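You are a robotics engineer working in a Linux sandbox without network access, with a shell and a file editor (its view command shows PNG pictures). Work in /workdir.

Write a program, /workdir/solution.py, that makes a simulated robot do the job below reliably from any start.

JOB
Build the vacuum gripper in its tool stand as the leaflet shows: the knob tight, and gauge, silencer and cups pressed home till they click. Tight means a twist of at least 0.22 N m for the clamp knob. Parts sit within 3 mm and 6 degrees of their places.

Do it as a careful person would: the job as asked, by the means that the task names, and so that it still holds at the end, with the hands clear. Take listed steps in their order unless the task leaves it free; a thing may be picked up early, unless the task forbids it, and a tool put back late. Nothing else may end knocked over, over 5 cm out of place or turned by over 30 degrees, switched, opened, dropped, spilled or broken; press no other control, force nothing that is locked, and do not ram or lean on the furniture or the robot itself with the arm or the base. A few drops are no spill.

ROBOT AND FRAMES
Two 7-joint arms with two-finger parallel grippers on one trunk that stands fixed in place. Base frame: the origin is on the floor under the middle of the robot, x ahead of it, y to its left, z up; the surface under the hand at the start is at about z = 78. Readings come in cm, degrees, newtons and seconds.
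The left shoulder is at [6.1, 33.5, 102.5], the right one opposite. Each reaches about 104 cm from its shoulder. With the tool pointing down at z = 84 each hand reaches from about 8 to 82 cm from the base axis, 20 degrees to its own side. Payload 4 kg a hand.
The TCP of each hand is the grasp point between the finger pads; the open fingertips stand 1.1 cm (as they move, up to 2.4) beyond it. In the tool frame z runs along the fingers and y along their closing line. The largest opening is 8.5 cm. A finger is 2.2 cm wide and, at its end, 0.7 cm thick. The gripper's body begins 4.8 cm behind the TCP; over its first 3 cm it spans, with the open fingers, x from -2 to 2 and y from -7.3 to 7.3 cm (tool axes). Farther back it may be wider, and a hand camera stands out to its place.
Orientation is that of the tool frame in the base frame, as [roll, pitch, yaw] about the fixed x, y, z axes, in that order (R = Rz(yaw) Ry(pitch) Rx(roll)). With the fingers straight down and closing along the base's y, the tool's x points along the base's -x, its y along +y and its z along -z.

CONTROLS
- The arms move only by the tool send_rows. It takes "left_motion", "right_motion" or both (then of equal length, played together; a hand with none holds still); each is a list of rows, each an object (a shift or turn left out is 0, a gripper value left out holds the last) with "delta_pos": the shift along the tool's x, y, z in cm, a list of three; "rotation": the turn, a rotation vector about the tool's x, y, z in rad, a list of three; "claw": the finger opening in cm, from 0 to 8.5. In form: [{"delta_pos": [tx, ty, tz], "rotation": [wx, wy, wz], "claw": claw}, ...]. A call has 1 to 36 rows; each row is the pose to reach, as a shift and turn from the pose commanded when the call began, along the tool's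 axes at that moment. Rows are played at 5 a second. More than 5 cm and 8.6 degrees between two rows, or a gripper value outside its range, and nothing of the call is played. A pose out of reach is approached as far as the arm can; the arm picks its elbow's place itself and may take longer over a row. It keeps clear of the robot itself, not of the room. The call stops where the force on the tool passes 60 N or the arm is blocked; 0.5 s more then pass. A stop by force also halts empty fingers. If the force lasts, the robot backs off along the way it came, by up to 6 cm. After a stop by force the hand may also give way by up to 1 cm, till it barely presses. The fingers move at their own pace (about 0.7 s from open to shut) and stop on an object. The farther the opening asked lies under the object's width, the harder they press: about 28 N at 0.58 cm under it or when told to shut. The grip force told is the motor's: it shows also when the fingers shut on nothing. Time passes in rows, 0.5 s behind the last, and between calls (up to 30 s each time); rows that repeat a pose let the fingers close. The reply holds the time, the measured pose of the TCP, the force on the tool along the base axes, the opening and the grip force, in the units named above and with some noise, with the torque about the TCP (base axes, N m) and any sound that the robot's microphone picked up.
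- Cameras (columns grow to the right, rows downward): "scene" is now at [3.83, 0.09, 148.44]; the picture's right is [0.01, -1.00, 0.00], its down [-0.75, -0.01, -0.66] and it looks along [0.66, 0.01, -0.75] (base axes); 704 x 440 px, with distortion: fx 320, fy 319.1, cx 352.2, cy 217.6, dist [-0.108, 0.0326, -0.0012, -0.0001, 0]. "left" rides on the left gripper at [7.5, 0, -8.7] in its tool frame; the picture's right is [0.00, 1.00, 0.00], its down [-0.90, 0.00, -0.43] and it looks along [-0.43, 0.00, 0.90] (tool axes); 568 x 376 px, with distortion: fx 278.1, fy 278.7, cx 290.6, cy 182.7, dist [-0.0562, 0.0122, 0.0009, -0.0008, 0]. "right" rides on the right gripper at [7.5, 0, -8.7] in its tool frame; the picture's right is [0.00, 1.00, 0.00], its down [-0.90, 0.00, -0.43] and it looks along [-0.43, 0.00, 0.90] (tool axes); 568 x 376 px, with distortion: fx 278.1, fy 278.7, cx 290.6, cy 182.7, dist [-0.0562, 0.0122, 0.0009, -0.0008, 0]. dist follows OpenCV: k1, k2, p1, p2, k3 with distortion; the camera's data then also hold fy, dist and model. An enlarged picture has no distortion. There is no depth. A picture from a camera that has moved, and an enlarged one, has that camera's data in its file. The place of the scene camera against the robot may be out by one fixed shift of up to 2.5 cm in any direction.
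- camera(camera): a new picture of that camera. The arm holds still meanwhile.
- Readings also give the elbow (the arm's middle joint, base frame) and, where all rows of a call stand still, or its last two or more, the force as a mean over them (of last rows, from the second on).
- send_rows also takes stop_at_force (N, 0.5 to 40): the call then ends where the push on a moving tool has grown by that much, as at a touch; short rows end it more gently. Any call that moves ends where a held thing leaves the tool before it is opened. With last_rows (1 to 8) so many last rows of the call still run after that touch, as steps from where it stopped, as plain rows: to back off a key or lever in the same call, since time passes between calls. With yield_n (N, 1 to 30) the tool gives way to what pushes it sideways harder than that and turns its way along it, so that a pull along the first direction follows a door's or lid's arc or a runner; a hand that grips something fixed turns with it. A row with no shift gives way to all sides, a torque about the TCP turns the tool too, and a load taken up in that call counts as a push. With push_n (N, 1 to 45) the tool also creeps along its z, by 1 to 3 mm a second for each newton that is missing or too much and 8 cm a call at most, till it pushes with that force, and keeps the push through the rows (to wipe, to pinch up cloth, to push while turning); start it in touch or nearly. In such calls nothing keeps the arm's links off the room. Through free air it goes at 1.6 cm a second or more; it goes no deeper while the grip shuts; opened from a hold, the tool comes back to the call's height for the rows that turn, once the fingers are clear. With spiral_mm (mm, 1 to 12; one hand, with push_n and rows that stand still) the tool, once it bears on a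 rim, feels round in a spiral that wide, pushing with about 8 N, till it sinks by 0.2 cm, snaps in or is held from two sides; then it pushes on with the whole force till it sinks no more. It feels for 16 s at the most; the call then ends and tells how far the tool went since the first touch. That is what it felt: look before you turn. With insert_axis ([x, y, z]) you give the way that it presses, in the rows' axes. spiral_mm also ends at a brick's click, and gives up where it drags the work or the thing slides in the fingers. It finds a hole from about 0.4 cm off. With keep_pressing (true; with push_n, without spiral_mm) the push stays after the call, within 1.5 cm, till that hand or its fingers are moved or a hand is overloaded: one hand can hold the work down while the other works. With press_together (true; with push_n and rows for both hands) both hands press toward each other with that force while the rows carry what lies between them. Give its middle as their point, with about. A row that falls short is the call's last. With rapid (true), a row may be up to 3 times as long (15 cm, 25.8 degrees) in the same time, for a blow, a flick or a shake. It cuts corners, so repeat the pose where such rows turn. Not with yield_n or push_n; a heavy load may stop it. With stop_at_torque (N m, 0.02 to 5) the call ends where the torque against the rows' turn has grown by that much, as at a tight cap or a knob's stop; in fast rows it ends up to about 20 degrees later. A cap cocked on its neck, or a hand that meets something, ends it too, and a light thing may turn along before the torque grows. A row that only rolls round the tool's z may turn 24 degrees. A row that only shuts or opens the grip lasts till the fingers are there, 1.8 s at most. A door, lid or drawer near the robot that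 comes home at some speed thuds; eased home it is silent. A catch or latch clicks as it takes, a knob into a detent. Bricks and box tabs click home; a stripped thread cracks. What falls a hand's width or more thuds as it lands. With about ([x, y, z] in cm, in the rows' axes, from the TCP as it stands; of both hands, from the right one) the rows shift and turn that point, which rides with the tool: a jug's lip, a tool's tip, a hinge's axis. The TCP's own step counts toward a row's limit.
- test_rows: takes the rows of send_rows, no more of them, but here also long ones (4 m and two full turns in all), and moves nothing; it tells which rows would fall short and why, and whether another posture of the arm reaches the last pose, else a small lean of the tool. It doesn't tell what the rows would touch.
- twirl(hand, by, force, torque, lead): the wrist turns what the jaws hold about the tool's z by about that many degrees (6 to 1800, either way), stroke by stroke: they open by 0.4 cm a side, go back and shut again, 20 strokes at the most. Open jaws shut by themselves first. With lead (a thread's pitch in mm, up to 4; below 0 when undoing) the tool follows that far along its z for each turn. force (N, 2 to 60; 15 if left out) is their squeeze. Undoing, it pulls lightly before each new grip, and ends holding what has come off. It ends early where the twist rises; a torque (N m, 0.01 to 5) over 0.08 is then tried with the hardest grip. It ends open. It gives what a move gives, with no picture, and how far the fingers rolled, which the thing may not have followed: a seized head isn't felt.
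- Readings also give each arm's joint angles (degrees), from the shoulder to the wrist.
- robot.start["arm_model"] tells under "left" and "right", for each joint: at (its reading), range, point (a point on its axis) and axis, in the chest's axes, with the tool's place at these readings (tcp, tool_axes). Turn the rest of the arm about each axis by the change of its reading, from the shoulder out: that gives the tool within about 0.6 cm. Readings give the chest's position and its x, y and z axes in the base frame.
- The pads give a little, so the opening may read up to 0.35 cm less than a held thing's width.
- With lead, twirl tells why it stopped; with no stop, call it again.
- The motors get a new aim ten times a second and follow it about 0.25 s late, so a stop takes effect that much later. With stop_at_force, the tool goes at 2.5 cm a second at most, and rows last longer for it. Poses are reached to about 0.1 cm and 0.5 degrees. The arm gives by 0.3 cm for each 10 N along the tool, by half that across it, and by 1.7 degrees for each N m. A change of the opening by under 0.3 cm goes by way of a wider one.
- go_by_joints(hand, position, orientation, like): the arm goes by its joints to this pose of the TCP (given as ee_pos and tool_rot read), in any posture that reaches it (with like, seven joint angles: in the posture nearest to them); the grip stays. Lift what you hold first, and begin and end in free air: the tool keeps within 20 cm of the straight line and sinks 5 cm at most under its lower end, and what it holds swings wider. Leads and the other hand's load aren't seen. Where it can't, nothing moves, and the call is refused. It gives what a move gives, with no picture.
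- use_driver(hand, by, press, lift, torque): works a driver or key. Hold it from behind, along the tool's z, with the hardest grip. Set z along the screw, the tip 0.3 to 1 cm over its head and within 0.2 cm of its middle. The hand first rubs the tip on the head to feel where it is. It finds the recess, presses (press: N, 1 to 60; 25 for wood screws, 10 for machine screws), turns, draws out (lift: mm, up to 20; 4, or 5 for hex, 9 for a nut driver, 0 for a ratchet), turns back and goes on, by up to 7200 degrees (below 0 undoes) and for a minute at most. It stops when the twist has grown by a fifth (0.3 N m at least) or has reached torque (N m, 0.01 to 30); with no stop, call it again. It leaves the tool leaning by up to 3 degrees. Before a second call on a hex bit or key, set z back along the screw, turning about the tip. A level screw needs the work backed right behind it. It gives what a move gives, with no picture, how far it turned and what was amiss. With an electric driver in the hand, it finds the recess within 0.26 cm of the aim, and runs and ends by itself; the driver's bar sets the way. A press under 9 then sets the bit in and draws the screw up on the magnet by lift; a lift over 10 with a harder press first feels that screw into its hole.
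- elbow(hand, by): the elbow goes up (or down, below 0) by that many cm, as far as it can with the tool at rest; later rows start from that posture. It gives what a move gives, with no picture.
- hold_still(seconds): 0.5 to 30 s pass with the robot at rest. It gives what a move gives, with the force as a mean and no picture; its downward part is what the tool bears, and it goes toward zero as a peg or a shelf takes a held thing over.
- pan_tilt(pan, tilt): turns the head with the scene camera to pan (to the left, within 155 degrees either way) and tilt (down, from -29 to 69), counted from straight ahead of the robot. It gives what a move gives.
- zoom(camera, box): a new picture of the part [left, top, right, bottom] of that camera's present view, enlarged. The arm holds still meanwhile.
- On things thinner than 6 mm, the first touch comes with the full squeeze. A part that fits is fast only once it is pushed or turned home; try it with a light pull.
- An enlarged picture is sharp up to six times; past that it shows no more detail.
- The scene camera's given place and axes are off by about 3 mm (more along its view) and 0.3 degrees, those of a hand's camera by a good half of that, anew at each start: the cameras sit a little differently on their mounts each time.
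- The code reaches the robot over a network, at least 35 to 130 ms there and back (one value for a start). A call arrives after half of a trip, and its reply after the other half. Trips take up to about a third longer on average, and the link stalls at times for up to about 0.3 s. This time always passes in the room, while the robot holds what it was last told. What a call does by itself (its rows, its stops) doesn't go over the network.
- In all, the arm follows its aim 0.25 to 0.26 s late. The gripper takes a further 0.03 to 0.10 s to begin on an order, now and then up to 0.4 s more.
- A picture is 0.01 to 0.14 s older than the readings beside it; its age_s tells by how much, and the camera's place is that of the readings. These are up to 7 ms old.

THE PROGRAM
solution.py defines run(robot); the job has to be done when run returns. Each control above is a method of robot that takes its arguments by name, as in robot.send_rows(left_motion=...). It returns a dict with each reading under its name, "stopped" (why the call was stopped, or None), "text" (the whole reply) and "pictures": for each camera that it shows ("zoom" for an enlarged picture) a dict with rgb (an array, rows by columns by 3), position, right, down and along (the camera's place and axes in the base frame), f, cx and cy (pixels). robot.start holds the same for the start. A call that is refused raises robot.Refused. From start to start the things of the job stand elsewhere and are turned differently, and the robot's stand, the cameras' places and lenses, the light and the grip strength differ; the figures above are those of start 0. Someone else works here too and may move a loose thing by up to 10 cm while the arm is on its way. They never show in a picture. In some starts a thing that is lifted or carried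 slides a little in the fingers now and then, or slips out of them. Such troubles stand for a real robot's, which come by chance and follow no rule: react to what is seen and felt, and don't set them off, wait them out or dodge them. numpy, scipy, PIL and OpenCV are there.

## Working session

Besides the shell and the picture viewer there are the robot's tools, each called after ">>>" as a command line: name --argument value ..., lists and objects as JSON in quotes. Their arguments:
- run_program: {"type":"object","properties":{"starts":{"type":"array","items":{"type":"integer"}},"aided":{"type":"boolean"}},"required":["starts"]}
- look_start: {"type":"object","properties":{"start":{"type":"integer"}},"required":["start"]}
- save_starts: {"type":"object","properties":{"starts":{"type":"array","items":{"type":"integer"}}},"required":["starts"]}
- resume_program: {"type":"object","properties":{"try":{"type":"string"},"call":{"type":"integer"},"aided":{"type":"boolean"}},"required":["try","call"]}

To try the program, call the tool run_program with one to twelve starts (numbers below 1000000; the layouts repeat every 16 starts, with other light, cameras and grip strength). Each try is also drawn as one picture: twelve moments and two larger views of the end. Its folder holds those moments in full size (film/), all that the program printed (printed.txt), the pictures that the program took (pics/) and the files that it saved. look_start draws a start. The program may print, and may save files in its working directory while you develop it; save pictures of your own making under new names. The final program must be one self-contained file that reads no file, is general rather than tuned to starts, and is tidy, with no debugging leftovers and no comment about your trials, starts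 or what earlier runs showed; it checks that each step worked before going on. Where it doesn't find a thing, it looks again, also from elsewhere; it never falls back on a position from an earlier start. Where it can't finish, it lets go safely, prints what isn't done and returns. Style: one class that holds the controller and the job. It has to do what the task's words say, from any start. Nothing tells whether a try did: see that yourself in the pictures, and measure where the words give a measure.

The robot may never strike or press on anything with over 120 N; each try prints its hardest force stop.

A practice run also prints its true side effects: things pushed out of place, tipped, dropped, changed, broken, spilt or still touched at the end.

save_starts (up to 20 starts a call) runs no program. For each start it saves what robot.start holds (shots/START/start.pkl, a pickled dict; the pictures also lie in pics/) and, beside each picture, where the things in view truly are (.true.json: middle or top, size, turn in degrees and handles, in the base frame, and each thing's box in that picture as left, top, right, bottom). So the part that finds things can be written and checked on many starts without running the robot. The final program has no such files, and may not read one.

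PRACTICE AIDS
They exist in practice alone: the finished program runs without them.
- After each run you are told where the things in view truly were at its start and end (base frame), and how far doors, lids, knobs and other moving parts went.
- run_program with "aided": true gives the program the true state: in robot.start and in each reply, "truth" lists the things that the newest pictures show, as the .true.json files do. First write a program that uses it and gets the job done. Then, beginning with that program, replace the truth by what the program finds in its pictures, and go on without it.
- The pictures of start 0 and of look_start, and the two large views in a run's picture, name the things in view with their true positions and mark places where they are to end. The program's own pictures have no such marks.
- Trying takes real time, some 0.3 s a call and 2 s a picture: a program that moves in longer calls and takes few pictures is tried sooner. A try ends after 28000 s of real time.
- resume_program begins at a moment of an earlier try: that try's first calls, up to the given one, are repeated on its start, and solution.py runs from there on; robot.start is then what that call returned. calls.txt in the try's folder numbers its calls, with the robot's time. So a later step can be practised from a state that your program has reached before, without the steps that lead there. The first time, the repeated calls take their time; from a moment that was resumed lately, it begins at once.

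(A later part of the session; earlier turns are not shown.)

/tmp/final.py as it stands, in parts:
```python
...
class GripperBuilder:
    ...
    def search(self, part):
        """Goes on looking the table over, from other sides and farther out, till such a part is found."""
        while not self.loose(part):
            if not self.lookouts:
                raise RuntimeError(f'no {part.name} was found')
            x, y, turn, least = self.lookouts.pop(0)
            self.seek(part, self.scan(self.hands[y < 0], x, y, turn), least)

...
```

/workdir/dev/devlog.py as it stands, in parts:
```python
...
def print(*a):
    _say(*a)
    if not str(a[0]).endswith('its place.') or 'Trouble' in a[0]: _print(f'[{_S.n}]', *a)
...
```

```bash
cd /workdir/dev; cat p4_stereo.py p4b_find.py p5_arm.py
```

```text
def rays_of(view, pixels):
    """The directions in which the camera sees these pixels."""
    return np.concatenate([(pixels - view.centre) / view.f, np.ones_like(pixels[..., :1])], -1) @ view.pose[:3, :3].T


def on_level(view, pixels, z):
    """The points at height z that the camera sees at these pixels."""
    rays = rays_of(view, np.asarray(pixels, float))
    return view.pose[:3, 3] + rays * ((z - view.pose[2, 3]) / np.minimum(rays[..., 2], -0.1))[..., None]


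def free_pixels(view):
    """1 where the view shows no part of the hand and is not at its border, else 0."""
    coarse = np.stack(np.meshgrid(*[np.arange(0, s, 4.0) for s in view.size]), -1)
    (model, tool), = view.blockers
    eye = carry(inverse(tool), view.pose[:3, 3])
    covered = hidden(model, eye, eye + 30 * rays_of(view, coarse.reshape(-1, 2)) @ tool[:3, :3], 0.3)
    free = cv2.resize(1 - covered.reshape(coarse.shape[:2]).astype(np.float32), tuple(view.size)) > 0.99
    return cv2.erode(free.astype(np.float32), np.ones((5, 5)), borderValue=0)


def relief(first, others, floor):
    """Points in space on the edges that the first view shows, found by sweeping a level plane upward
    till the other views agree with it."""
    def smooth(image):
        return cv2.GaussianBlur(image, (0, 0), 2.0)

    def detail(view):
        log = np.log(view.image + 20)
        fine = log - cv2.GaussianBlur(log, (0, 0), 2.5)
        return np.dstack([fine / np.sqrt(smooth((fine ** 2).sum(2)) + 0.01 ** 2)[..., None], view.free])

    own, details = detail(first), [detail(view) for view in others]
    above = first.pose[2, 3] - floor
    base = max(np.linalg.norm(view.pose[:3, 3] - first.pose[:3, 3]) for view in others)
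    heights = first.pose[2, 3] - 1 / np.arange(1 / (above + 1.5), 1 / (0.5 * above), 1 / (first.f * base))
    box = np.array([[0, 0], [1, 0], [1, 0.5], [0, 0.5]]) * first.size
    textured = (smooth((own[..., :3] ** 2).sum(2)) > 0.7) & (first.free > 0)
    textured &= cv2.Canny(*[np.int16(16 * s) for s in first.slopes], 16 * (2 + first.grain), 16 * (3 + first.grain)) > 0
    costs = np.ones((len(heights), textured.sum()), np.float32)
    for cost, z in zip(costs, heights):
        total, count = 0.1, 0.1
        for view, image in zip(others, details):
            warp = cv2.getPerspectiveTransform(*np.float32([project(view, on_level(first, box, z)), box]))
            error = cv2.warpPerspective(image, warp, tuple(first.size)) - own
            valid = error[..., 3][textured] > -0.01
            total += valid * smooth(cv2.transform(error * error, np.ones((1, 4))))[textured]
            count += valid
        cost[:] = np.where(count > 2, total / count, 1 if z > floor + 7 else total / count + 0.05)
    best = costs[1:-1].argmin(0) + 1
    low, mid, high = [np.take_along_axis(costs, (best + i)[None], 0)[0] for i in (-1, 0, 1)]
    rival = np.where(np.abs(np.arange(len(heights))[:, None] - best) > 3, costs, 9).min(0)
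    z = np.interp(best + (low - high) / np.maximum(2 * (low + high - 2 * mid), 1e-6), np.arange(len(heights)), heights)
    sure = (mid < 0.28) & (rival > 2 * mid + 0.05)
    points = on_level(first, np.argwhere(textured)[sure, ::-1], z[sure])
    return points[cKDTree(points).query_ball_point(points, 1.0, return_length=True) > 9]


def rims_among(points, floor):
    """Points all along the low, long and straight edges among these, also where a part has hidden them."""
    low = points[np.abs(points[:, 2] - floor - 1.4) < 0.4]
    origin, rims = low[:, :2].min(0, initial=0), [np.zeros((0, 3))]
    cells = np.rint((low[:, :2] - origin) * 4).astype(int)
    marked = np.zeros(cells.max(0, initial=0)[::-1] + 1, np.uint8)
    marked[cells[:, 1], cells[:, 0]] = 1
    lines = cv2.HoughLinesP(marked, 1, np.pi / 720, 30, minLineLength=48, maxLineGap=24)
    for a, b in [] if lines is None else origin + lines.reshape(-1, 2, 2) / 4:
        along = np.linspace(a, b, int(3 * np.linalg.norm(b - a)))
        away, nearest = cKDTree(low[:, :2]).query(along)
        solid = np.flatnonzero(np.convolve(away < 0.25, np.ones(7), 'same') > 6.5)
        if len(solid) > 0.4 * len(along):
            along = along[max(solid[0] - 3, 0):solid[-1] + 4]
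            rims.append(np.c_[along, np.full(len(along), np.median(low[nearest, 2]))])
    return np.vstack(rims)


# Ranges of hue, saturation and brightness, for a picture in which the table looks like TABLE_COLOUR.
TABLE_COLOUR = np.array([1.17, 1.0, 0.8])
TINTS = {'dark': ((-60, 0, 0), (300, 0.24, 135)), 'blue': ((190, 0.3, 40), (235, 1, 400)),
         'orange': ((11, 0.45, 90), (28, 1, 400)), 'red': ((-15, 0.3, 60), (12, 1, 400)),
         'green': ((118, 0.25, 40), (170, 1, 400)), 'brass': ((27, 0.43, 50), (58, 1, 400)),
         'white': ((-60, 0, 120), (300, 0.2, 400)), 'steel': ((-60, 0, 90), (300, 0.2, 400))}
GRID, LEVELS = 1 / 7, np.arange(0.5, 4.6, 0.5)


def tint(view, colour):
    """1 where the view has this colour, else 0."""
    if colour not in view.tints:
        hsv = cv2.cvtColor(view.image * view.balance, cv2.COLOR_RGB2HSV)
        hsv[..., 0] = (hsv[..., 0] + 60) % 360 - 60
        view.tints[colour] = (cv2.inRange(hsv, *np.array(TINTS[colour], float)) > 0).astype(np.float32)
    return view.tints[colour]


def colour_share(model, place, views, coats, blockers=(), behind=0):
    """The share of the visible spots of these coats of the model that have their colour in the views.
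    Blockers count up to so far behind the spots."""
    hits = [np.zeros(1)]
    for view in views:
        for colour, spots in coats:
            points = carry(place, spots[~hidden(model, carry(inverse(place), view.pose[:3, 3]), spots)])
            points = points[in_sight(view, points + behind * unit(points - view.pose[:3, 3]), blockers)]
            if len(points):
                hits.append(sample(tint(view, colour), project(view, points)[None])[0])
    return float(np.concatenate(hits).mean())


def spill(part, place, views):
    """The share of a bright part's colour, in and around its outline, that lies outside of the outline."""
    if part.colour in ('dark', 'white', 'steel'):
        return 0.0
    steps, outside, total = np.linspace(-1, 1, 31) * (part.model.radius + 1.2), 0.0, 1.0
    for view in views:
        points = carry(place, part.model.middle) + corners(steps, steps, (0,)) @ view.pose[:3, :3].T
        eye, local = carry(inverse(place), view.pose[:3, 3]), carry(inverse(place), points)
        coloured = sample(tint(view, part.colour), project(view, points)[None])[0]
        outside += coloured[~hidden(part.model, eye, 2 * local - eye, 0.2)].sum()
        total += coloured.sum()
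    return outside / total


def from_above(chart, view, image, z):
    """The view's image of the plane at height z, drawn on the chart's grid."""
    pixels = np.array([[0, 0], [1, 0], [1, 0.5], [0, 0.5]]) * view.size
    cells = (on_level(view, pixels, z)[:, :2] - chart.origin) / GRID
    return cv2.warpPerspective(image, cv2.getPerspectiveTransform(*np.float32([pixels, cells])), chart.size)


def in_core(station, points):
    """Which points lie where the scan sees best."""
    return np.linalg.norm(points[..., :2] - station.at, axis=-1) < 14


def chart_of(station, floor, rise=0):
    """A map of the table, or of a plane so far above it, around the raised points of a scan. For each of
    several heights it holds how the edges run that the views show there, as cosine and sine of the doubled angle."""
    near = (np.abs(station.points[:, :2] - station.at).max(1) < 22) & (station.points[:, 2] < floor + 7)
    points, views = np.vstack([station.points[near, :2], station.at]), station.views
    origin = points.min(0) - 16
    size = tuple(((points.max(0) + 16 - origin) / GRID).astype(int))
    chart = Bag(origin=origin, size=size, views=views, floor=floor + rise, lines=[])
    empty = np.ones(size[::-1], np.uint8)
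    empty[tuple(((points - origin) / GRID).astype(int).T[::-1])] = 0
    chart.away = cv2.distanceTransform(empty, cv2.DIST_L2, 3) * GRID
    for z in chart.floor + LEVELS:
        total, count = 0, 0.3
        for view in views:
            image, free = from_above(chart, view, view.image, z), from_above(chart, view, view.free, z) > 0.99
            dx, dy = cv2.Scharr(image, -1, 1, 0) / 32, cv2.Scharr(image, -1, 0, 1) / 32
            xx, yy, xy = [cv2.transform(p, np.ones((1, 3))) for p in (dx * dx, dy * dy, dx * dy)]
            total += np.dstack([xx - yy, 2 * xy]) * (free / (xx + yy + (4 + view.grain) ** 2))[..., None]
            count += free.astype(np.float32)[..., None]
        chart.lines.append(cv2.GaussianBlur(total / count, (0, 0), 0.7))
    chart.lines = np.array(chart.lines).reshape(-1, 2)
    return chart


def resting(model, turn):
    """The model's pose when, turned like this, it lies on the plane z = 0 with its middle over the origin."""
    place = pose(turn=turn)
    return shifted(place, -np.r_[carry(place, model.middle)[:2], carry(place, model.corners)[:, 2].min()])


def spread(items, count, weights=None):
    """So many of the items, evenly picked."""
    sums = np.cumsum(np.ones(len(items)) if weights is None else weights)
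    return items[np.searchsorted(sums, (np.arange(count) + 0.5) * sums[-1] / count)]


def proposals(chart, part, rest, yaws):
    """Where on the chart the part might lie in this resting pose, as (merit, pose), the best first."""
    model, (width, height) = part.model, chart.size
    eye = carry(inverse(rest), 100 * UP)
    edges = edges_from(model, eye)
    along = edges[:, 3:6] @ rest[:3, :3].T
    along = spread(np.c_[carry(rest, edges[:, :3]), along], 90, edges[:, 6] * np.hypot(*along[:, :2].T))
    level = np.abs(along[:, 2:3] + 0.2 - LEVELS).argmin(1) * width * height
    spots = np.vstack([points for colour, points in model.coats if colour == part.colour])
    spots = spread(carry(rest, spots[~hidden(model, eye, spots)]), 20)
    z = chart.floor + 0.2 + spots[:, 2].mean()
    colour = sum(from_above(chart, v, tint(v, part.colour) * v.free, z) for v in chart.views)
    colour /= sum(from_above(chart, v, v.free, z) for v in chart.views) + 0.1
    gate = (cv2.GaussianBlur(colour, (0, 0), 0.8 / GRID) > 0.15) & (chart.away < 0.3 * model.radius + 1.2)
    if len(yaws) > 1:
        gate[1::2] = gate[:, 1::2] = False
    cells, merits, turns = np.flatnonzero(gate), np.zeros(width * height), np.zeros(width * height)
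    for yaw in yaws:
        turn = spin(yaw)
        steps = [np.rint(carry(turn, p)[:, :2] / GRID).astype(int) @ [1, width] for p in (along[:, :3], spots)]
        share = colour.ravel()[cells[:, None] + steps[1]].mean(1)
        kept, share = cells[share > 0.25], share[share > 0.25]
        doubled = 2 * (np.arctan2(along[:, 4], along[:, 3]) + np.radians(yaw))
        wanted = -np.c_[np.cos(doubled), np.sin(doubled)].astype(np.float32) / len(doubled)
        merit = np.tensordot(chart.lines[kept[:, None] + steps[0] + level], wanted) * np.minimum(0.4 + share, 1)
        better = merit > merits[kept]
        merits[kept[better]], turns[kept[better]] = merit[better], yaw
    peaks = np.flatnonzero((merits > 0.2) & (merits == cv2.dilate(merits.reshape(height, -1), np.ones((13, 13))).ravel()))
    return [(merits[i], pose((*(chart.origin + GRID * np.array([i % width, i // width])), chart.floor + 0.2),
                             (0, 0, turns[i])) @ rest) for i in peaks[np.argsort(-merits[peaks])]]


def thing_of(part, place, score):
    """A part on the map. fast: it was felt to go home; moves: how often it was set down again."""
    return Bag(part=part, model=part.model, pose=place, score=score, seat=None, fast=False, moves=0)


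def sightings(chart, part, least):
    """Where the chart's views show this kind of part with at least this score."""
    found = []
    for turn in part.rests:
        level = turn[0] % 180 == 0 and turn[1] % 180 == 0
        if part.model.radius > 5:
            yaws = range(0, 360 if part.kind == 'stand' else 180, 4)
        else:
            yaws = [0] if level else range(0, 360, 12)
        slack = (0.5, 0.5, 0.3, 1, 1, 3) if level else (0.5, 0.5, 0.05, 4, 4, 10)
        for merit, place in proposals(chart, part, resting(part.model, turn), yaws)[:len(part.seats) + 2]:
            place, match = fit(part.model, place, chart.views, slack, axes=np.eye(4))
            score = merit + match - ramp(0.5 - colour_share(part.model, place, chart.views, part.model.coats))
            score -= min(ramp(spill(part, place, chart.views) - 0.1), 0.4) * (score > least)
            if score > least:
                found.append(thing_of(part, place, score))
    return found


def around(model, place):
    """Poses near this one; those of a lying part also end for end."""
    middle, steps = pose(carry(place, model.skin.mean(0))), (0, -0.4, 0.4, -0.8, 0.8)
    yaws = (0, -12, 12, -24, 24, 180, 168, 192) if tilt_of(place) > 20 else (0, -5, 5) if model.radius > 5 else (0,)
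    return [shifted(middle @ spin(yaw) @ inverse(middle) @ place, shift)
            for yaw in yaws for shift in corners(steps, steps, steps[:3])]


def locate(part, place, views, blockers):
    """Measures a part's pose in close views, from a rough one; gives the pose and the agreement."""
    def refined(start):
        fits = [fit(model, start, views, free, blockers, 0.4)]
        if tilt_of(start) < 20:
            fits.append(fit(model, upright(start, start[2, 3]), views, level, blockers, 0.5))
            fits.append(fit(model, fits[1][0], views, free, blockers, 0.25))
        found, match = max(fits, key=lambda f: f[1] + 0.05 * (tilt_of(f[0]) < 0.3))
        if part.facings:
            slack = level if tilt_of(found) < 0.3 else free
            return fit(model, max((found @ spin(a) for a in part.facings), key=facing), views, slack, blockers, 0.15)
        return found, match

    def facing(candidate):
        return (agreement(model, candidate, views, blockers, 0.06 if model.marks else 0.03)
                + colour_share(model, candidate, views, model.marks, blockers))

    model, level, free = part.model, (1, 1, 0.5, 0.01, 0.01, 8), (1, 1, 0.5, 8, 8, 8)
    first = refined(place)
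    if first[1] > 0.75:
        return first
    starts = sorted(around(model, place), key=lambda start: -agreement(model, start, views, blockers, 0.13))
    others = [(found, match) for found, match in map(refined, starts[:6]) if match > first[1] + 0.1
              and np.linalg.norm((carry(found, model.skin) - carry(place, model.skin)).mean(0)) < 1.5]
    return max(others + [first], key=lambda f: f[1])
# ----------------------------------------------------------------------------------------- arms

DOWN = np.diag([-1.0, 1.0, -1.0, 1.0])
SIDE = {'left': 1, 'right': -1}
UPPER_ARM, FOREARM, WRIST = 42.1, 31.5, 31.0
LONGEST_SPAN = 72.7
PLAY = 0.9


def hand_pose(at, yaw, lean=(0, 0, 0)):
    """A tool pose from its place, its yaw when pointing down (0: camera toward the robot) and its lean."""
    return pose(at, lean) @ spin(yaw) @ DOWN


def hand_terms(tool):
    """The reverse of hand_pose, as one vector: place, yaw, lean."""
    lean = swing(-UP, tool[:3, 2])
    return np.r_[tool[:3, 3], heading(inverse(lean) @ tool @ DOWN), turn_of(lean)]


def between(a, b, step=4.5, laps=0):
    """Poses from a (left out) to b; laps adds so many whole turns of the wrist."""
    start, change = hand_terms(a), hand_terms(b) - hand_terms(a)
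    change[3] = wrap(change[3]) + 360 * laps
    count = int(max(np.linalg.norm(change[:3]) / step, np.hypot(change[3], np.linalg.norm(change[4:])) / 7.8)) + 1
    return [hand_pose(t[:3], t[3], t[4:]) for t in start + np.outer(np.arange(1, count + 1) / count, change)]


def rows_of(origin, poses):
    """The poses as rows for the robot, with turns that go on past half a circle."""
    rows, last = [], np.zeros(3)
    for step in inverse(origin) @ np.array(poses):
        turn = turn_of(step)
        last = min((turn, turn - 360 * unit(turn)), key=lambda t: np.linalg.norm(t - last))
        rows.append({'delta_pos': step[:3, 3].tolist(), 'rotation': np.radians(last).tolist()})
    return rows


def posture(hand, tools):
    """The arm for these tool poses with its elbow at the highest: the span from shoulder to wrist, the
    normal of the arm's plane, the wrist's bend and the last joint's angle."""
    tools = np.asarray(tools)
    axis, across = tools[..., :3, 2], tools[..., :3, 1]
    wrist = tools[..., :3, 3] - WRIST * axis - hand.shoulder
    span, normal = np.linalg.norm(wrist, axis=-1), unit(np.cross(UP, wrist))
    cosine = np.clip((span ** 2 + FOREARM ** 2 - UPPER_ARM ** 2) / (2 * span * FOREARM), -1, 1)[..., None]
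    forearm = unit(wrist) * cosine + np.cross(normal, unit(wrist)) * np.sqrt(1 - cosine ** 2)
    hinge = np.cross(forearm, axis)
    roll = np.arctan2(SIDE[hand.name] * (np.cross(hinge, across) * axis).sum(-1), (hinge * across).sum(-1))
    return Bag(span=span, normal=normal, bend=np.degrees(np.arccos((forearm * axis).sum(-1).clip(-1, 1))),
               roll=wrap(np.degrees(roll) + 180))


def within_reach(hand, tool, pivot=None):
    """The tool pose, leaned about the pivot toward the shoulder as far as the arm's length asks."""
    pivot = pose(tool[:3, 3] if pivot is None else pivot)
    lean = pivot @ pose(turn=-0.5 * unit(np.cross(UP, pivot[:3, 3] - hand.shoulder))) @ inverse(pivot)
    for _ in range(100):
        if posture(hand, tool).span > LONGEST_SPAN:
            tool = lean @ tool
    return tool


def gap(model, place, points, limit):
    """How far the nearest of the points is from the model, up to the limit."""
    box = carry(place, model.corners)
    near = points[((points > box.min(0) - limit) & (points < box.max(0) + limit)).all(1)]
    return distance(model, carry(inverse(place), near)).min(initial=limit)


def strain(hand, tools, rise):
    """How awkward these tool poses are for the arm; infinite unless it can also lift the tool by rise."""
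    arm = posture(hand, tools)
    lean = np.degrees(np.arccos(np.clip(-tools[..., 2, 2], -1, 1)))
    cost = (0.1 * lean + 0.004 * lean ** 2 + 0.7 * ramp(arm.span - 69) + 0.08 * ramp(np.abs(arm.roll) - 120)
            + 0.2 * ramp(np.abs(arm.bend - 62) - 32) + 0.5 * ramp(-SIDE[hand.name] * tools[..., 1, 3] - 14))
    span = np.linalg.norm(tools[..., :3, 3] + rise * UP - WRIST * tools[..., :3, 2] - hand.shoulder, axis=-1)
    possible = (span < LONGEST_SPAN) & (np.abs(arm.roll) < 158) & (np.abs(arm.bend - 64) < 48) & (lean < 56)
    return np.where(possible, cost, np.inf)


def lowest(tools, width):
    """The height of the lowest fingertip corner at these tool poses."""
    tips = corners((-1.12, 1.12), (-width / 2 - 1.2, width / 2 + 1.2), (fingertip(width),))
    return (tools[..., 2, :3] @ tips.T).min(-1) + tools[..., 2, 3]


def grasps(thing):
    """All the ways to take the thing where it lies: the tool's pose, the thing's pose in the tool once the
    fingers are shut, the hold and a cost. On flat faces the fingers may come down a little askew."""
    found, support = [], carry(thing.pose, thing.model.corners)[:, 2].min()
    tilt = tilt_of(thing.pose)
    downhill = np.degrees(np.arctan2(thing.pose[2, 1], thing.pose[2, 0])) if tilt > 20 else 0
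    for way in thing.part.holds:
        is_round = way.spins is ANY_TURN
        for pitch in range(-175, 180, 5):
            if abs(abs(pitch) - tilt) > 56:
                continue
            own = pose(way.at, (0, pitch, 0)) @ DOWN @ pose((0, 0, way.depth - fingertip(way.width)))
            own = shifted(own, ramp(0.2 - lowest(own, way.width)) * (abs(pitch) < 60) * UP)
            for turn in way.spins:
                about = pose(way.at) @ spin(turn + downhill * is_round) @ inverse(pose(way.at))
                for roll in (0, -5, 5, -10, 10) if way.final and not is_round else (0,):
                    askew = pose(way.at) @ pose(turn=(roll, 0, 0)) @ inverse(pose(way.at))
                    tool = thing.pose @ askew @ about @ own
                    tool = shifted(tool, ramp(support + 0.2 - lowest(tool, way.width)) * UP)
                    grip = inverse(tool) @ thing.pose @ askew
                    found.append(Bag(thing=thing, hold=way, tool=tool, grip=grip, cost=way.cost + 0.7 * abs(roll)))
    return found
```

```bash
cd /workdir/dev; cat p3_fit.py devlog.py lv.py rep.sh ed.py t22.py; ls ../runs
```

```text
# ------------------------------------------------------------------------------------ pictures


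def view_of(picture):
    """A picture without distortion, with its camera and its colour gradients."""
    axes = Rotation.from_matrix(np.c_[picture['right'], picture['down'], picture['along']])
    image = cv2.GaussianBlur(picture['rgb'].astype(np.float32), (0, 0), 0.8)
    slopes = [cv2.Scharr(image, -1, 1, 0) / 32, cv2.Scharr(image, -1, 0, 1) / 32]
    return Bag(pose=pose(picture['position'], axes.as_rotvec(degrees=True)), f=picture['f'], image=image,
               centre=np.array([picture['cx'], picture['cy']]), size=np.array(image.shape[1::-1]), slopes=slopes,
               grain=1.5 * float(np.median(np.linalg.norm(slopes[0][::4, ::4], axis=2))), blockers=[], tints={})


def project(view, points):
    local = carry(inverse(view.pose), points)
    return view.centre + view.f * local[..., :2] / np.maximum(local[..., 2:], 0.1)


def sample(image, pixels):
    """The image's values at an (n, m, 2) array of pixels; 0 outside of it."""
    return cv2.remap(image, pixels.astype(np.float32), None, cv2.INTER_LINEAR)


def in_sight(view, points, blockers):
    """Which points are in the picture and behind none of the blockers, given as (model, pose)."""
    pixels = project(view, points)
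    seen = ((pixels > 4) & (pixels < view.size - 5)).all(1)
    for model, place in [*view.blockers, *blockers]:
        back = inverse(place)
        eye, local = carry(back, view.pose[:3, 3]), carry(back, points)
        rays = unit(local - eye)
        near = seen & (np.linalg.norm(np.cross(rays, model.middle - eye), axis=1) < model.radius + 0.1)
        if near.any():
            seen[near] = ~hidden(model, eye, local[near], 0.0)
    return seen


def visible_edges(model, place, view, blockers):
    edges = edges_from(model, carry(inverse(place), view.pose[:3, 3]))
    return edges[in_sight(view, carry(place, edges[:, :3]), blockers)]


def match_edges(edges, place, view, reach):
    """Seeks each edge point within reach (cm) across its edge. Gives the offsets found (cm), their
    weights, and the direction in space along which each offset lies."""
    points = carry(place, edges[:, :3])
    tangents = edges[:, 3:6] @ place[:3, :3].T
    pixels = project(view, points)
    along = project(view, points + 0.01 * tangents) - pixels
    across = unit(along) @ np.array([[0, 1], [-1, 0]])
    local = carry(inverse(view.pose), points)
    scale = view.f / local[:, 2]
    span = max(reach * scale.mean(), 1.6)
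    steps = np.arange(-np.ceil(2 * span) - 1, np.ceil(2 * span) + 2) / 2
    slopes = [sample(image, pixels[:, None] + steps[:, None] * across[:, None]) for image in view.slopes]
    a, b = across[:, :1, None], across[:, 1:, None]
    strength = np.linalg.norm(slopes[0] * a + slopes[1] * b, axis=2)
    aslant = np.linalg.norm(slopes[1] * a - slopes[0] * b, axis=2)
    low, mid, high = strength[:, :-2], strength[:, 1:-1], strength[:, 2:]
    clear = np.maximum(mid - 1.5 * aslant[:, 1:-1] - view.grain, 0)
    merit = (mid >= low) * (mid > high) * clear / (clear + 4)
    rows = np.arange(len(edges))
    best = (merit * np.exp(-(steps[1:-1] / span) ** 2)).argmax(1)
    low, mid, high = low[rows, best], mid[rows, best], high[rows, best]
    offset = steps[best + 1] + 0.25 * (high - low) / np.maximum(2 * mid - low - high, 1e-6)
    ways = np.c_[across, -(across * local[:, :2]).sum(1) / local[:, 2]] @ view.pose[:3, :3].T
    length = edges[:, 6] * np.linalg.norm(along, axis=1) / (0.01 * scale)
    return Bag(points=points, ways=ways, offset=offset / scale, merit=merit[rows, best], length=length,
               span=span / scale.mean(), pixel=1 / scale.mean())


def equations(match, about):
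    """Weighted linear equations of the match for a small shift and turn (radians) in the frame about."""
    ways = match.ways @ about[:3, :3]
    rows = np.c_[ways, np.cross(carry(inverse(about), match.points), ways)]
    trust = match.merit * match.length / (1 + (match.offset / (0.35 * match.span)) ** 2) ** 2
    weight = np.sqrt(trust) / (0.004 + 0.5 * match.pixel)
    return rows * weight[:, None], match.offset * weight


def solve(system):
    """The least-squares solution of several blocks of linear equations."""
    return np.linalg.lstsq(*[np.concatenate(blocks) for blocks in zip(*system)], rcond=None)[0]


def agreement(model, place, views, blockers=(), within=0.015):
    """The share of the visible edges' length that the pictures show where the model has it."""
    edges = [visible_edges(model, place, view, blockers) for view in views]
    matches = [match_edges(e, place, view, 2 * within) for e, view in zip(edges, views) if len(e)]
    found = sum(m.length @ (np.minimum(m.merit * 3, 1) * (np.abs(m.offset) < within + m.pixel)) for m in matches)
    return found / max(sum(m.length.sum() for m in matches), 3.0)


def fit(model, place, views, slack, blockers=(), reach=0.3, axes=None):
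    """Moves the model till its edges lie on the pictures' edges; gives its pose and the agreement. slack
    holds how far the given pose may be off: three shifts and three turns about the model's middle, along
    the model's own axes unless others are given."""
    centre = pose(model.middle, (0, 0, 0) if axes is None else turn_of(inverse(place) @ axes))
    stiffness = 1 / np.r_[slack[:3], np.radians(slack[3:])]
    first = place
    for level in np.geomspace(reach, 0.03, 4):
        edges = [visible_edges(model, place, view, blockers) for view in views]
        for _ in range(3):
            matches = [match_edges(e, place, v, level) for e, v in zip(edges, views) if len(e)]
            back = inverse(place @ centre) @ first @ centre
            system = [equations(m, place @ centre) for m in matches]
            system.append((np.diag(stiffness), stiffness * np.r_[back[:3, 3], np.radians(turn_of(back))]))
            step = solve(system)
            place = place @ centre @ pose(step[:3], np.degrees(step[3:])) @ inverse(centre)
    return place, agreement(model, place, views, blockers)


def guess_mount(model, place, views, rise):
    """First guesses for fit_mount, from how far the thing seems shifted in each of the views."""
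    def merit(shift):
        match = match_edges(edges, shifted(place, shift), view, 0.1)
        return match.merit @ match.length

    steps, system = np.arange(-0.9, 1, 0.15), [(np.diag([0.01, 0.01, 0.15 / rise, 0.05, 0.05]), np.zeros(5))]
    for view in views:
        view.pose = view.tool @ MOUNT
        edges, across = visible_edges(model, place, view, []), view.pose[:3, :2].T
        if len(edges):
            system.append((np.c_[across, -np.eye(2)], across @ max(corners(steps, steps, (0,)), key=merit)))
    step = solve(system)
    return shifted(place, step[:3]), MOUNT @ pose((*step[3:], 0))


def fit_mount(model, first, views, rise):
    """Fits a level thing's pose, whose height may be off by rise, and the camera's mount on the hand
    together, from views at several hand poses."""
    stiffness = 1 / np.r_[5, 5, rise, np.radians([0.01, 0.01, 20]), 0.15, 0.15, 0.3, np.radians([0.2, 0.2, 0.2])]
    place, mount = guess_mount(model, first, views, rise)
    for level in np.repeat([0.3, 0.2, 0.12, 0.08, 0.05, 0.04], 4):
        backs = inverse(place) @ first, inverse(mount) @ MOUNT
        back = np.concatenate([np.r_[b[:3, 3], np.radians(turn_of(b))] for b in backs])
        system = [(np.diag(stiffness), stiffness * back)]
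        for view in views:
            view.pose = view.tool @ mount
            edges = visible_edges(model, place, view, [])
            if len(edges):
                match = match_edges(edges, place, view, level)
                rows, offsets = equations(match, place)
                system.append((np.c_[rows, -equations(match, view.pose)[0]], offsets))
        step = solve(system)
        place, mount = place @ pose(step[:3], np.degrees(step[3:6])), mount @ pose(step[6:9], np.degrees(step[9:]))
    return place, mount




# ================= DEV ONLY =================
import pickle, time
np.set_printoptions(suppress=True, precision=2, linewidth=200)
_LOG = []; _S = Bag(n=0, b=None, lines=[], t0=time.time())
def _say(*a):
    _S.lines.append(f"[{_S.n} {_S.b.state['clock']:.0f}s] " + ' '.join(str(x) for x in a))
def _fmt(p): return f"{p[:3,3].round(2)} y{heading(p):.1f} t{tilt_of(p):.1f}"
def _tf(p): t = hand_terms(p); return f"{t[:3].round(1)} y{t[3]:.0f} lean{t[4:6].round(0)}"
class _Spy:
    def __init__(s, r): s.r = r; s.start = r.start; s.Refused = r.Refused
    def __getattr__(s, k):
        def f(**a):
            _S.n += 1
            try: out = getattr(s.r, k)(**a)
            except s.r.Refused as e:
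                _LOG.append((k, a, str(e))); raise
            o = dict(out); o['pictures'] = {c: {q: v for q, v in p.items() if q != 'rgb'} for c, p in out.get('pictures', {}).items()}
            _LOG.append((k, a, o))
            if k == 'test_rows' and 'fall short' in out['text']: _say('SHORT', out['text'][:300])
            if out.get('heard'): _say('heard', out['heard'])
            if k in ('twirl', 'elbow') or 'push_n' in a or (out.get('stopped') and 'as much as was asked' not in out['stopped']):
                _say(k, {q: v for q, v in a.items() if 'motion' not in q and q != 'insert_axis'}, '->', (out.get('stopped') or '')[:90], {q: v for q, v in out.items() if q in ('fingers rolled', 'strokes') or 'since' in q})
            return out
        return f
def _wrap(name, after=None, before=None):
    old = getattr(GripperBuilder, name)
    def new(self, *a, **k):
        pre = before(self, *a, **k) if before else None
        t = time.process_time(); out = old(self, *a, **k); _S.dt = time.process_time() - t
        if after: after(self, out, pre, *a, **k)
        return out
    setattr(GripperBuilder, name, new)
_wrap('calibrate', lambda s, o, p, st: _say('calib', o, _fmt(st.pose), [(h.mount[:3, 3].round(2), turn_of(inverse(MOUNT) @ h.mount).round(2)) for h in s.hands], 'floor', round(s.floor, 3)))
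def _things(s): return '; '.join(f"{t.part.kind} {carry(t.pose, t.model.middle)[:2].round(0)} t{tilt_of(t.pose):.0f} {t.score:.2f}" for t in s.things if not t.seat and (t.score > 1 or any(t is u for u in [u for u in s.things if u.part is t.part and not u.seat][:len(t.part.seats)])))
_wrap('survey', lambda s, o, p: _say('survey', len(s.clutter), _things(s)))
_wrap('recover', lambda s, o, p, part: _say('recovered', _things(s)))
_wrap('plan', lambda s, o, p, *a: _say(f"plan {o.take.thing.part.kind} {o.hand.name} c{o.cost:.1f} hold{o.take.hold.at} take {_tf(o.take.tool)} -> {'seat' if o.goal.seat else 'TABLE'} {_tf(o.goal.pose @ inverse(o.take.grip))} ({_S.dt:.1f}s)"))
_loc = locate
def locate(part, place, views, blockers):
    p, m = _loc(part, place, views, blockers)
    _say(f"  locate {part.kind} {_fmt(p)} moved {(p[:3,3]-place[:3,3]).round(2)} m{m:.2f} c{colour_share(part.model, p, views, part.model.coats, blockers):.2f}"); return p, m
_fit = fit
def fit(*a, **k):
    o = _fit(*a, **k); _S.fits = getattr(_S, 'fits', [])[-8:] + [o[1]]; return o
def _d(a, b): d = inverse(a) @ b; return f"{d[:3,3].round(2)} {turn_of(d).round(1)}"
_wrap('measure_grip', lambda s, o, p, h, v: _say('  grip', (carry(h.load.grip, h.load.hold.at) - carry(p, h.load.hold.at)).round(2), turn_of(h.load.grip @ inverse(p)).round(1), np.round(_S.fits, 2), 'w', s.reading(h, 'width'), s.reading(h, 'gripper_force')), lambda s, h, v: (setattr(_S, 'fits', []), h.load.grip)[1])
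_wrap('measure_host', lambda s, o, p, seat, v: _say('  host', seat.host, _d(p, s.built[seat.host].pose), round(_S.fits[-1], 2)), lambda s, seat, v: s.built[seat.host].pose)
_wrap('insert', lambda s, o, p, h, g: _say('  insert', o, 'err', ((s.tool(h) @ h.load.grip)[:3, 3] - g.pose[:3, 3]).round(2), 'F', s.reading(h, 'contact_force'), 'calls', _S.n - p), lambda s, h, g: _S.n)
def _claim(s, t):
    for seat in s.open_seats(t.part):
        if np.linalg.norm(s.seat_pose(seat)[:2, 3] - t.pose[:2, 3]) < 1: _say('  seat error', _fmt(inverse(s.seat_pose(seat)) @ t.pose))
_wrap('claim', None, _claim)
_print = print
def print(*a):
    _say(*a)
    if not str(a[0]).endswith('its place.') or 'Trouble' in a[0]: _print(f'[{_S.n}]', *a)
def run(robot):
    _S.b = GripperBuilder(_Spy(robot))
    try: _S.b.run()
    finally:
        if type(robot).__name__ != 'Replay':
            pickle.dump((robot.start, _LOG), open('log.pkl', 'wb')); open('dev.txt', 'w').write('\n'.join(_S.lines) + '\n')
            _print('real', round(time.time() - _S.t0), 'cpu', round(time.process_time()), 'MB', __import__('resource').getrusage(0).ru_maxrss // 1024)
"""load views of a run: V = run_views(g, run)"""
import pickle, re, sys, numpy as np, cv2
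sys.path.insert(0,'/workdir/dev')
from util import *
from scipy.spatial.transform import Rotation
def final():
    g={}; exec(compile(open('/tmp/final.py').read(),'final','exec'),g); return g
class RV:
    def __init__(s,g,run):
        s.g=g; s.run='/workdir/runs/'+run
        s.start,s.log=pickle.load(open(s.run+'/log.pkl','rb'))
        s.txt=open(s.run+'/dev.txt').read().splitlines()
        line=[l for l in s.txt if ' calib True' in l][0]
        arr=[np.array([float(x) for x in a.split(',')]) for a in re.findall(r'array\(\[([^\]]*)\]\)',line)]
        s.mount={}
        for i,h in enumerate(('left','right')):
            m=g['MOUNT']@g['pose'](turn=arr[2*i+1]); m[:3,3]=arr[2*i]; s.mount[h]=m
        s.floor=float(line.split('floor')[1]); s.bal={}
        s.files=dict(zip(s.zooms(),sorted(glob.glob(s.run+'/pics/*_zoom.png'),key=lambda f:int(os.path.basename(f).split('_')[0]))))
        for h in ('left','right'):
            n=next(i+1 for i,(k,a,o) in enumerate(s.log) if k=='zoom' and a['camera']==h and a['box'][3]-a['box'][1]>300 and abs(a['box'][1])<1e-6 and abs(a['box'][0]-56.8)<.01); s.view(n)
    def state(s,n):
        for k,a,o in s.log[:n][::-1]:
            if isinstance(o,dict) and 'left_ee_pos' in o: return o
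        return s.start
    def zooms(s,lo=0,hi=10**6): return [i+1 for i,(k,a,o) in enumerate(s.log) if k=='zoom' and lo<=i+1<=hi]
    def view(s,n):
        g=s.g; k,a,o=s.log[n-1]; h=a['camera']; st=s.state(n)
        pic=dict(o['pictures']['zoom']); pic['rgb']=cv2.imread(s.files[n])[...,::-1].copy()
        v=g['view_of'](pic); v.rgb=pic['rgb']; v.hand=h
        if h not in s.bal:
            t=np.median(v.image[:v.size[1]//2].reshape(-1,3),0); s.bal[h]=np.float32(g['TABLE_COLOUR']*t[1]/t)
        tool=np.eye(4); tool[:3,3]=st[h+'_ee_pos']; tool[:3,:3]=v.pose[:3,:3]@g['MOUNT'][:3,:3].T
        v.tool,v.pose,v.balance=tool,tool@s.mount[h],s.bal[h]
        v.width=st[h+'_width']; v.blockers=[(g['hand_model'](round(float(v.width),1),False),tool)]
        return v
def sheet(ims,out,cols=4,size=420):
    rows=(len(ims)+cols-1)//cols
    S=np.full((rows*size,cols*size,3),255,np.uint8)
    for i,im in enumerate(ims):
        if max(im.shape[:2])>size:
            k=size/max(im.shape[:2]); im=cv2.resize(im,None,fx=k,fy=k,interpolation=cv2.INTER_AREA)
        im=im[:size,:size]; S[i//cols*size:i//cols*size+im.shape[0],i%cols*size:i%cols*size+im.shape[1]]=im
    cv2.imwrite(out,S[...,::-1])
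class Done(Exception): pass
class Replay:
    class Refused(Exception): pass
    def __init__(s,run,upto=10**9):
        s.run='/workdir/runs/'+run; s.start,s.log=pickle.load(open(s.run+'/log.pkl','rb')); s.n=0; s.upto=upto
        zs=[i+1 for i,(k,a,o) in enumerate(s.log) if k=='zoom']
        s.files=dict(zip(zs,sorted(glob.glob(s.run+'/pics/*_zoom.png'),key=lambda f:int(os.path.basename(f).split('_')[0]))))
    def __getattr__(s,k):
        def f(**a):
            if s.n>=min(s.upto,len(s.log)): raise Done('end')
            kk,aa,o=s.log[s.n]; s.n+=1
            if kk!=k: raise Done(f'diverged at {s.n}: {k} vs {kk}')
            if isinstance(o,str): raise s.Refused(o)
            if k=='zoom':
                o=dict(o); p=dict(o['pictures']['zoom']); p['rgb']=cv2.imread(s.files[s.n])[...,::-1].copy(); o['pictures']={'zoom':p}
            return o
        return f
def station(g,b,vs,x,y):
    for v in vs: v.free=g['free_pixels'](v)
    pts=g['relief'](vs[0],vs[1:],b.floor)
    b.overviews[round(x/10),round(y/10)]=vs[0]
    s=Bag(at=np.array([x,y]),views=vs,points=pts[pts[:,2]>b.floor+0.7])
    stale=g['in_core'](s,b.clutter)&(b.clutter[:,2]<b.floor+7); b.clutter=np.vstack([b.clutter[~stale],s.points])
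    return s
def surveyed(g,run,least=0.7):
    """builder with the survey of a logged run digested"""
    r=RV(g,run); b=g['GripperBuilder'](Replay(run)); b.floor=r.floor; b.rv=r
    for h in b.hands: h.mount=r.mount[h.name]; h.balance=r.bal[h.name]
    line=[l for l in r.txt if ' calib True' in l][0]
    n=int(line[1:].split()[0]); m=re.search(r'True \[([^\]]*)\] y(\S+)',line)
    st=g['thing_of'](g['STAND'],g['pose']([float(x) for x in m[1].split()],(0,0,float(m[2]))),np.inf); st.seat=True
    b.things=[st]; b.built={'stand':st}
    zs=r.zooms()[:18] if int(run[:3])<20 else r.zooms(n+1)[:18]
    for i,(x,y) in enumerate(g['STATIONS']):
        b.digest(station(g,b,[r.view(n) for n in zs[3*i:3*i+3]][::-1],x,y),g['LEAFLET'],least)
    return b
#!/bin/bash
# rep.sh NNN : digest of a batch
for d in /workdir/runs/$1_*; do echo "== $d"; python3 - $d <<'P'
import sys,re
L=open(sys.argv[1]+'/dev.txt').read().splitlines()
for i,l in enumerate(L):
    m=re.search(r' m(\d\.\d\d) c(\d\.\d\d)',l)
    odd=('Trouble' in l or 'SHORT' in l or 'TABLE' in l or 'insert False' in l or 'spiral' in l or 'moved.' in l or 'calib False' in l or ('heard' in l and 'snap' not in l) or (m and float(m[1])<0.65))
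    g=re.search(r'grip \[([^\]]*)\] \[([^\]]*)\] \[([^\]]*)\]',l)
    if g and (max(abs(float(x)) for x in g[1].split())>0.3 or max(abs(float(x)) for x in g[2].split())>3 or max(float(x) for x in g[3].split())<0.6): odd=True
    e=re.search(r'seat error \[([^\]]*)\]',l)
    if e and max(abs(float(x)) for x in e[1].split())>0.2: odd=True
    p=re.search(r'plan \w+ \w+ c([\d.]+)',l)
    if p and float(p[1])>28: odd=True
    if odd: print(l[:170])
print('snaps',sum('snap' in l for l in L),'twirl',[re.search(r"rolled': ([\d.]+)",l)[1] for l in L if 'twirl' in l and 'rolled' in l],'sleeves',sum('sleeve is in' in l for l in L))
P
done
def sub(f,a,b):
    s=open(f).read(); assert s.count(a)==1,(f,a[:80],s.count(a)); open(f,'w').write(s.replace(a,b))
def cut(f,a,b,new):
    """replace from marker a up to (not including) marker b"""
    s=open(f).read(); assert s.count(a)==1,(f,a,s.count(a)); i=s.index(a); j=s.index(b,i+1) if b else len(s); open(f,'w').write(s[:i]+new+s[j:])
import os; os.environ['OMP_NUM_THREADS']='1'
from lv import *
g=final()
def job(run):
    b=surveyed(g,run); P=b.clutter; S=9
    im=np.full((55*S,110*S,3),255,np.uint8)
    def px(p): return (int((55-p[1])*S),int((95-p[0])*S))
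    for p in b.rims: cv2.circle(im,px(p),2,(255,190,0),-1)
    for p in P[np.argsort(P[:,2])]:
        z=p[2]-78; c=(200,200,200) if z<1.0 else (0,160,0) if z<1.25 else (0,0,255) if z<1.7 else (255,0,0) if z<7 else (0,0,0)
        cv2.circle(im,px(p),0,c,-1)
    for t in b.things:
        for p in g['carry'](t.pose,t.model.skin): cv2.circle(im,px(p),0,(255,60,255) if t.score>1 else (0,255,255),-1)
    return im
from multiprocessing import Pool
with Pool(2) as P: ims=P.map(job,sys.argv[1:])
cv2.imwrite('/tmp/a.png',np.vstack([np.hstack(ims[i:i+2]) for i in range(0,len(ims),2)])[...,::-1])
002_start0
003_start0
004_start6
005_start6
006_start10
007_start8
008_start8
009_start1
010_start1
011_start25
011_start31
012_start32
012_start33
012_start34
012_start35
012_start36
012_start37
012_start38
012_start39
012_start42
012_start44
012_start45
013_start14
014_start14
015_start14
016_start101
016_start110
017_start101
017_start110
018_start101
018_start105
018_start110
018_start97
019_start112
019_start114
019_start115
019_start116
019_start118
019_start119
019_start120
019_start122
019_start123
019_start124
019_start125
019_start127
020_start128
020_start130
020_start131
020_start132
021_start134
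021_start135
021_start136
021_start138
```

```bash
cd /workdir; sed -n 1,40p runs/021_start134/dev.txt | cut -c1-260; python3 - <<'E'
import pickle,glob,re,numpy as np,collections
W=collections.defaultdict(list)
for d in sorted(glob.glob('runs/0[12]*')):
    try: L=open(d+'/dev.txt').read().splitlines()
    except: continue
    kind=None
    for l in L:
        m=re.search(r'plan (\w+) ',l)
        if m: kind=m[1]
        m=re.search(r' w (\S+) (\S+)$',l)
        if m and 'grip' in l: W[kind].append(float(m[1]))
for k,v in W.items(): print(k,np.round(np.sort(v),2))
E
```

```text
[10 14s] elbow {'hand': 'left', 'by': 25} ->  {}
[36 67s] elbow {'hand': 'right', 'by': 25} ->  {}
[48 86s] calib True [62.91  2.69 77.99] y-89.2 t0.0 [(array([ 7.36,  0.11, -8.56]), array([0.01, 0.19, 0.04])), (array([ 7.63, -0.07, -8.94]), array([ 0.07, -0.1 ,  0.1 ]))] floor 77.988
[59 108s] elbow {'hand': 'left', 'by': 25} ->  {}
[67 124s] elbow {'hand': 'left', 'by': 25} ->  {}
[92 189s] elbow {'hand': 'right', 'by': 25} ->  {}
[99 205s] survey 19149 sleeve [ 57. -36.] t0 1.73; sleeve [47. -8.] t0 1.72; sleeve [62. -9.] t0 1.71; cup [ 58. -14.] t0 1.70; gauge [ 58. -23.] t0 1.67; knob [72.  5.] t0 1.65; block [51. 36.] t0 1.60; cup [ 76. -19.] t1 1.57; cup [77. -4.] t0 1.57; cup [ 69
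[99 205s] plan flange right c1.5 hold(0, 0, 3.8) take [51.2  3.3 83.1] y-29 lean[0. 0.] -> seat [62.9  2.7 84. ] y-119 lean[0. 0.] (0.4s)
[100 205s] elbow {'hand': 'right', 'by': 25} ->  {}
[105 225s]   locate flange [51.16  3.31 77.89] y156.1 t0.0 moved [-0.03 -0.01 -0.02] m0.86 c0.86
[105 225s] plan flange right c0.1 hold(0, 0, 3.8) take [51.2  3.3 83.1] y-24 lean[0. 0.] -> seat [62.9  2.7 84. ] y-89 lean[0. 0.] (0.2s)
[106 225s] elbow {'hand': 'right', 'by': 25} ->  {}
[114 240s]   grip [-0.4   0.01  1.5 ] [ 0.1  8.6 -0.1] [0.18 0.51 0.64] w 0.81 39.9
[114 240s]   host stand [-0.07  0.   -0.  ] [ 0.  -0.  -0.1] 0.95
[114 240s] plan flange right c1.2 hold(0, 0, 3.8) take [51.2  3.3 83.1] y-24 lean[0. 0.] -> seat [62.9  1.9 85.4] y91 lean[9. 0.] (0.0s)
[118 251s]   grip [-0.01  0.    0.  ] [0.  0.1 0.7] [0.62 0.57 0.52] w 0.81 39.6
[118 251s]   host stand [ 0.   -0.02  0.  ] [0. 0. 0.] 0.95
[121 254s] send_rows {'push_n': 9} ->  {}
[123 257s] send_rows {'push_n': 9, 'spiral_mm': 3} ->  {'the right tool went since the first touch': [0.07, 0.28, -0.35]}
[123 275s]   insert True err [0.06 0.37 0.08] F [-4.9  5.1  5.8] calls 5
[128 279s]   locate flange [62.97  2.68 78.69] y-89.0 t0.0 moved [ 0.07 -0.08 -0.1 ] m0.98 c0.92
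[128 279s]   host stand [0.14 0.02 0.  ] [ 0.  0. -0.] 0.93
[128 279s]   seat error [-0.06  0.05 -0.1 ] y0.3 t0.0
[128 279s] The tool flange is in its place.
[128 279s] plan block left c24.1 hold(3, 0, 1.5) take [50.9 39.1 81.5] y92 lean[ 15. -10.] -> seat [62.9  0.  83.4] y-89 lean[-15.  -0.] (2.9s)
[131 290s] elbow {'hand': 'left', 'by': 25} ->  {}
[136 296s]   locate block [51.18 36.34 78.46] y90.5 t0.0 moved [ 0.01 -0.06  0.09] m0.90 c0.52
[136 296s] plan block left c18.6 hold(3, 0, 1.5) take [50.9 39.2 81.5] y91 lean[  5. -10.] -> seat [63.  -0.2 83.3] y-89 lean[-5. -0.] (2.4s)
[137 296s] elbow {'hand': 'left', 'by': 25} ->  {}
[143 316s] Trouble: the ejector block was not gripped.
[150 324s] recovered sleeve [ 57. -36.] t0 1.73; sleeve [47. -8.] t0 1.72; sleeve [62. -9.] t0 1.71; cup [ 58. -14.] t0 1.70; gauge [ 58. -23.] t0 1.67; knob [72.  5.] t0 1.65; block [51. 36.] t0 1.60; cup [ 76. -19.] t1 1.57; cup [77. -4.] t0 1.57; cup [ 69. 
[150 324s] plan block left c1.2 hold(0, 0, 1.5) take [51.2 36.3 81.3] y-89 lean[ 0. -0.] -> seat [63.   2.7 83. ] y91 lean[0. 0.] (0.2s)
[156 343s]   locate block [51.4  36.43 78.46] y90.1 t0.0 moved [0.22 0.09 0.01] m0.95 c0.60
[156 343s] plan block left c0.1 hold(0, 0, 1.5) take [51.4 36.4 81.3] y-90 lean[-0. -0.] -> seat [63.   2.7 83. ] y91 lean[0. 0.] (0.2s)
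[157 343s] elbow {'hand': 'left', 'by': 25} ->  {}
[163 359s] Trouble: the ejector block was not gripped.
[171 373s] recovered sleeve [ 57. -36.] t0 1.73; sleeve [47. -8.] t0 1.72; sleeve [62. -9.] t0 1.71; cup [ 58. -14.] t0 1.70; gauge [ 58. -23.] t0 1.67; knob [72.  5.] t0 1.65; block [51. 36.] t0 1.60; cup [ 76. -19.] t1 1.57; cup [77. -4.] t0 1.57; cup [ 69. 
[171 373s] plan block left c3.2 hold(0, 0, 1.5) take [51.4 36.2 81.3] y90 lean[10.  0.] -> seat [63.   2.9 83. ] y-89 lean[-10.  -0.] (0.1s)
[176 387s]   locate block [51.56 36.34 78.44] y90.0 t0.0 moved [ 0.16 -0.09 -0.02] m0.98 c0.53
[176 387s] plan block left c1.2 hold(0, 0, 1.5) take [51.6 36.2 81.3] y90 lean[ 5. -0.] -> seat [63.   2.8 83. ] y-89 lean[-5. -0.] (0.2s)
flange [0.77 0.78 0.79 0.79 0.8  0.81 0.81 0.81 0.81 0.81 0.81 0.82 0.83 0.83]
block [3.38 3.38 3.39 3.4  3.4  3.4  3.4  3.41 3.41 3.43 3.43 3.46]
black [2.19 2.19 2.19 2.2  2.2  2.21 2.21 2.21 2.23 2.24 2.28]
orange [0.85 2.18 2.2  2.21 2.21 2.22 2.24 2.25 2.26 2.27 2.28 2.28]
knob [3.3  3.3  3.32 3.32 3.37 3.37 3.38 3.39 3.39 3.4  3.4  3.4  3.41 3.41]
gauge [3.14 3.14 3.15 3.16 3.19 3.2  3.2  3.21 3.21 3.21]
silencer [1.7  1.74 1.74 1.74 1.75 1.75 1.75 1.76 1.76 1.76 1.76 1.79]
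sleeve [1.7  1.71 1.71 1.71 1.71 1.72 1.72 1.72 1.72 1.72 1.72 1.74 1.74 1.74
 1.75 1.75 1.75 1.76 1.76 1.76 1.77 1.77 1.77 1.77 1.78 1.78 1.78 1.79
 1.79 1.8  1.8  1.8  1.8  1.81 1.81 1.81 1.86]
cup [3.14 3.15 3.15 3.16 3.16 3.16 3.17 3.17 3.17 3.18 3.18 3.19 3.2  3.2
 3.2  3.21 3.22 3.22 3.23 3.23 3.23 3.23 3.24 3.24 3.24 3.24 3.25 3.25
 3.25 3.26 3.26]
```

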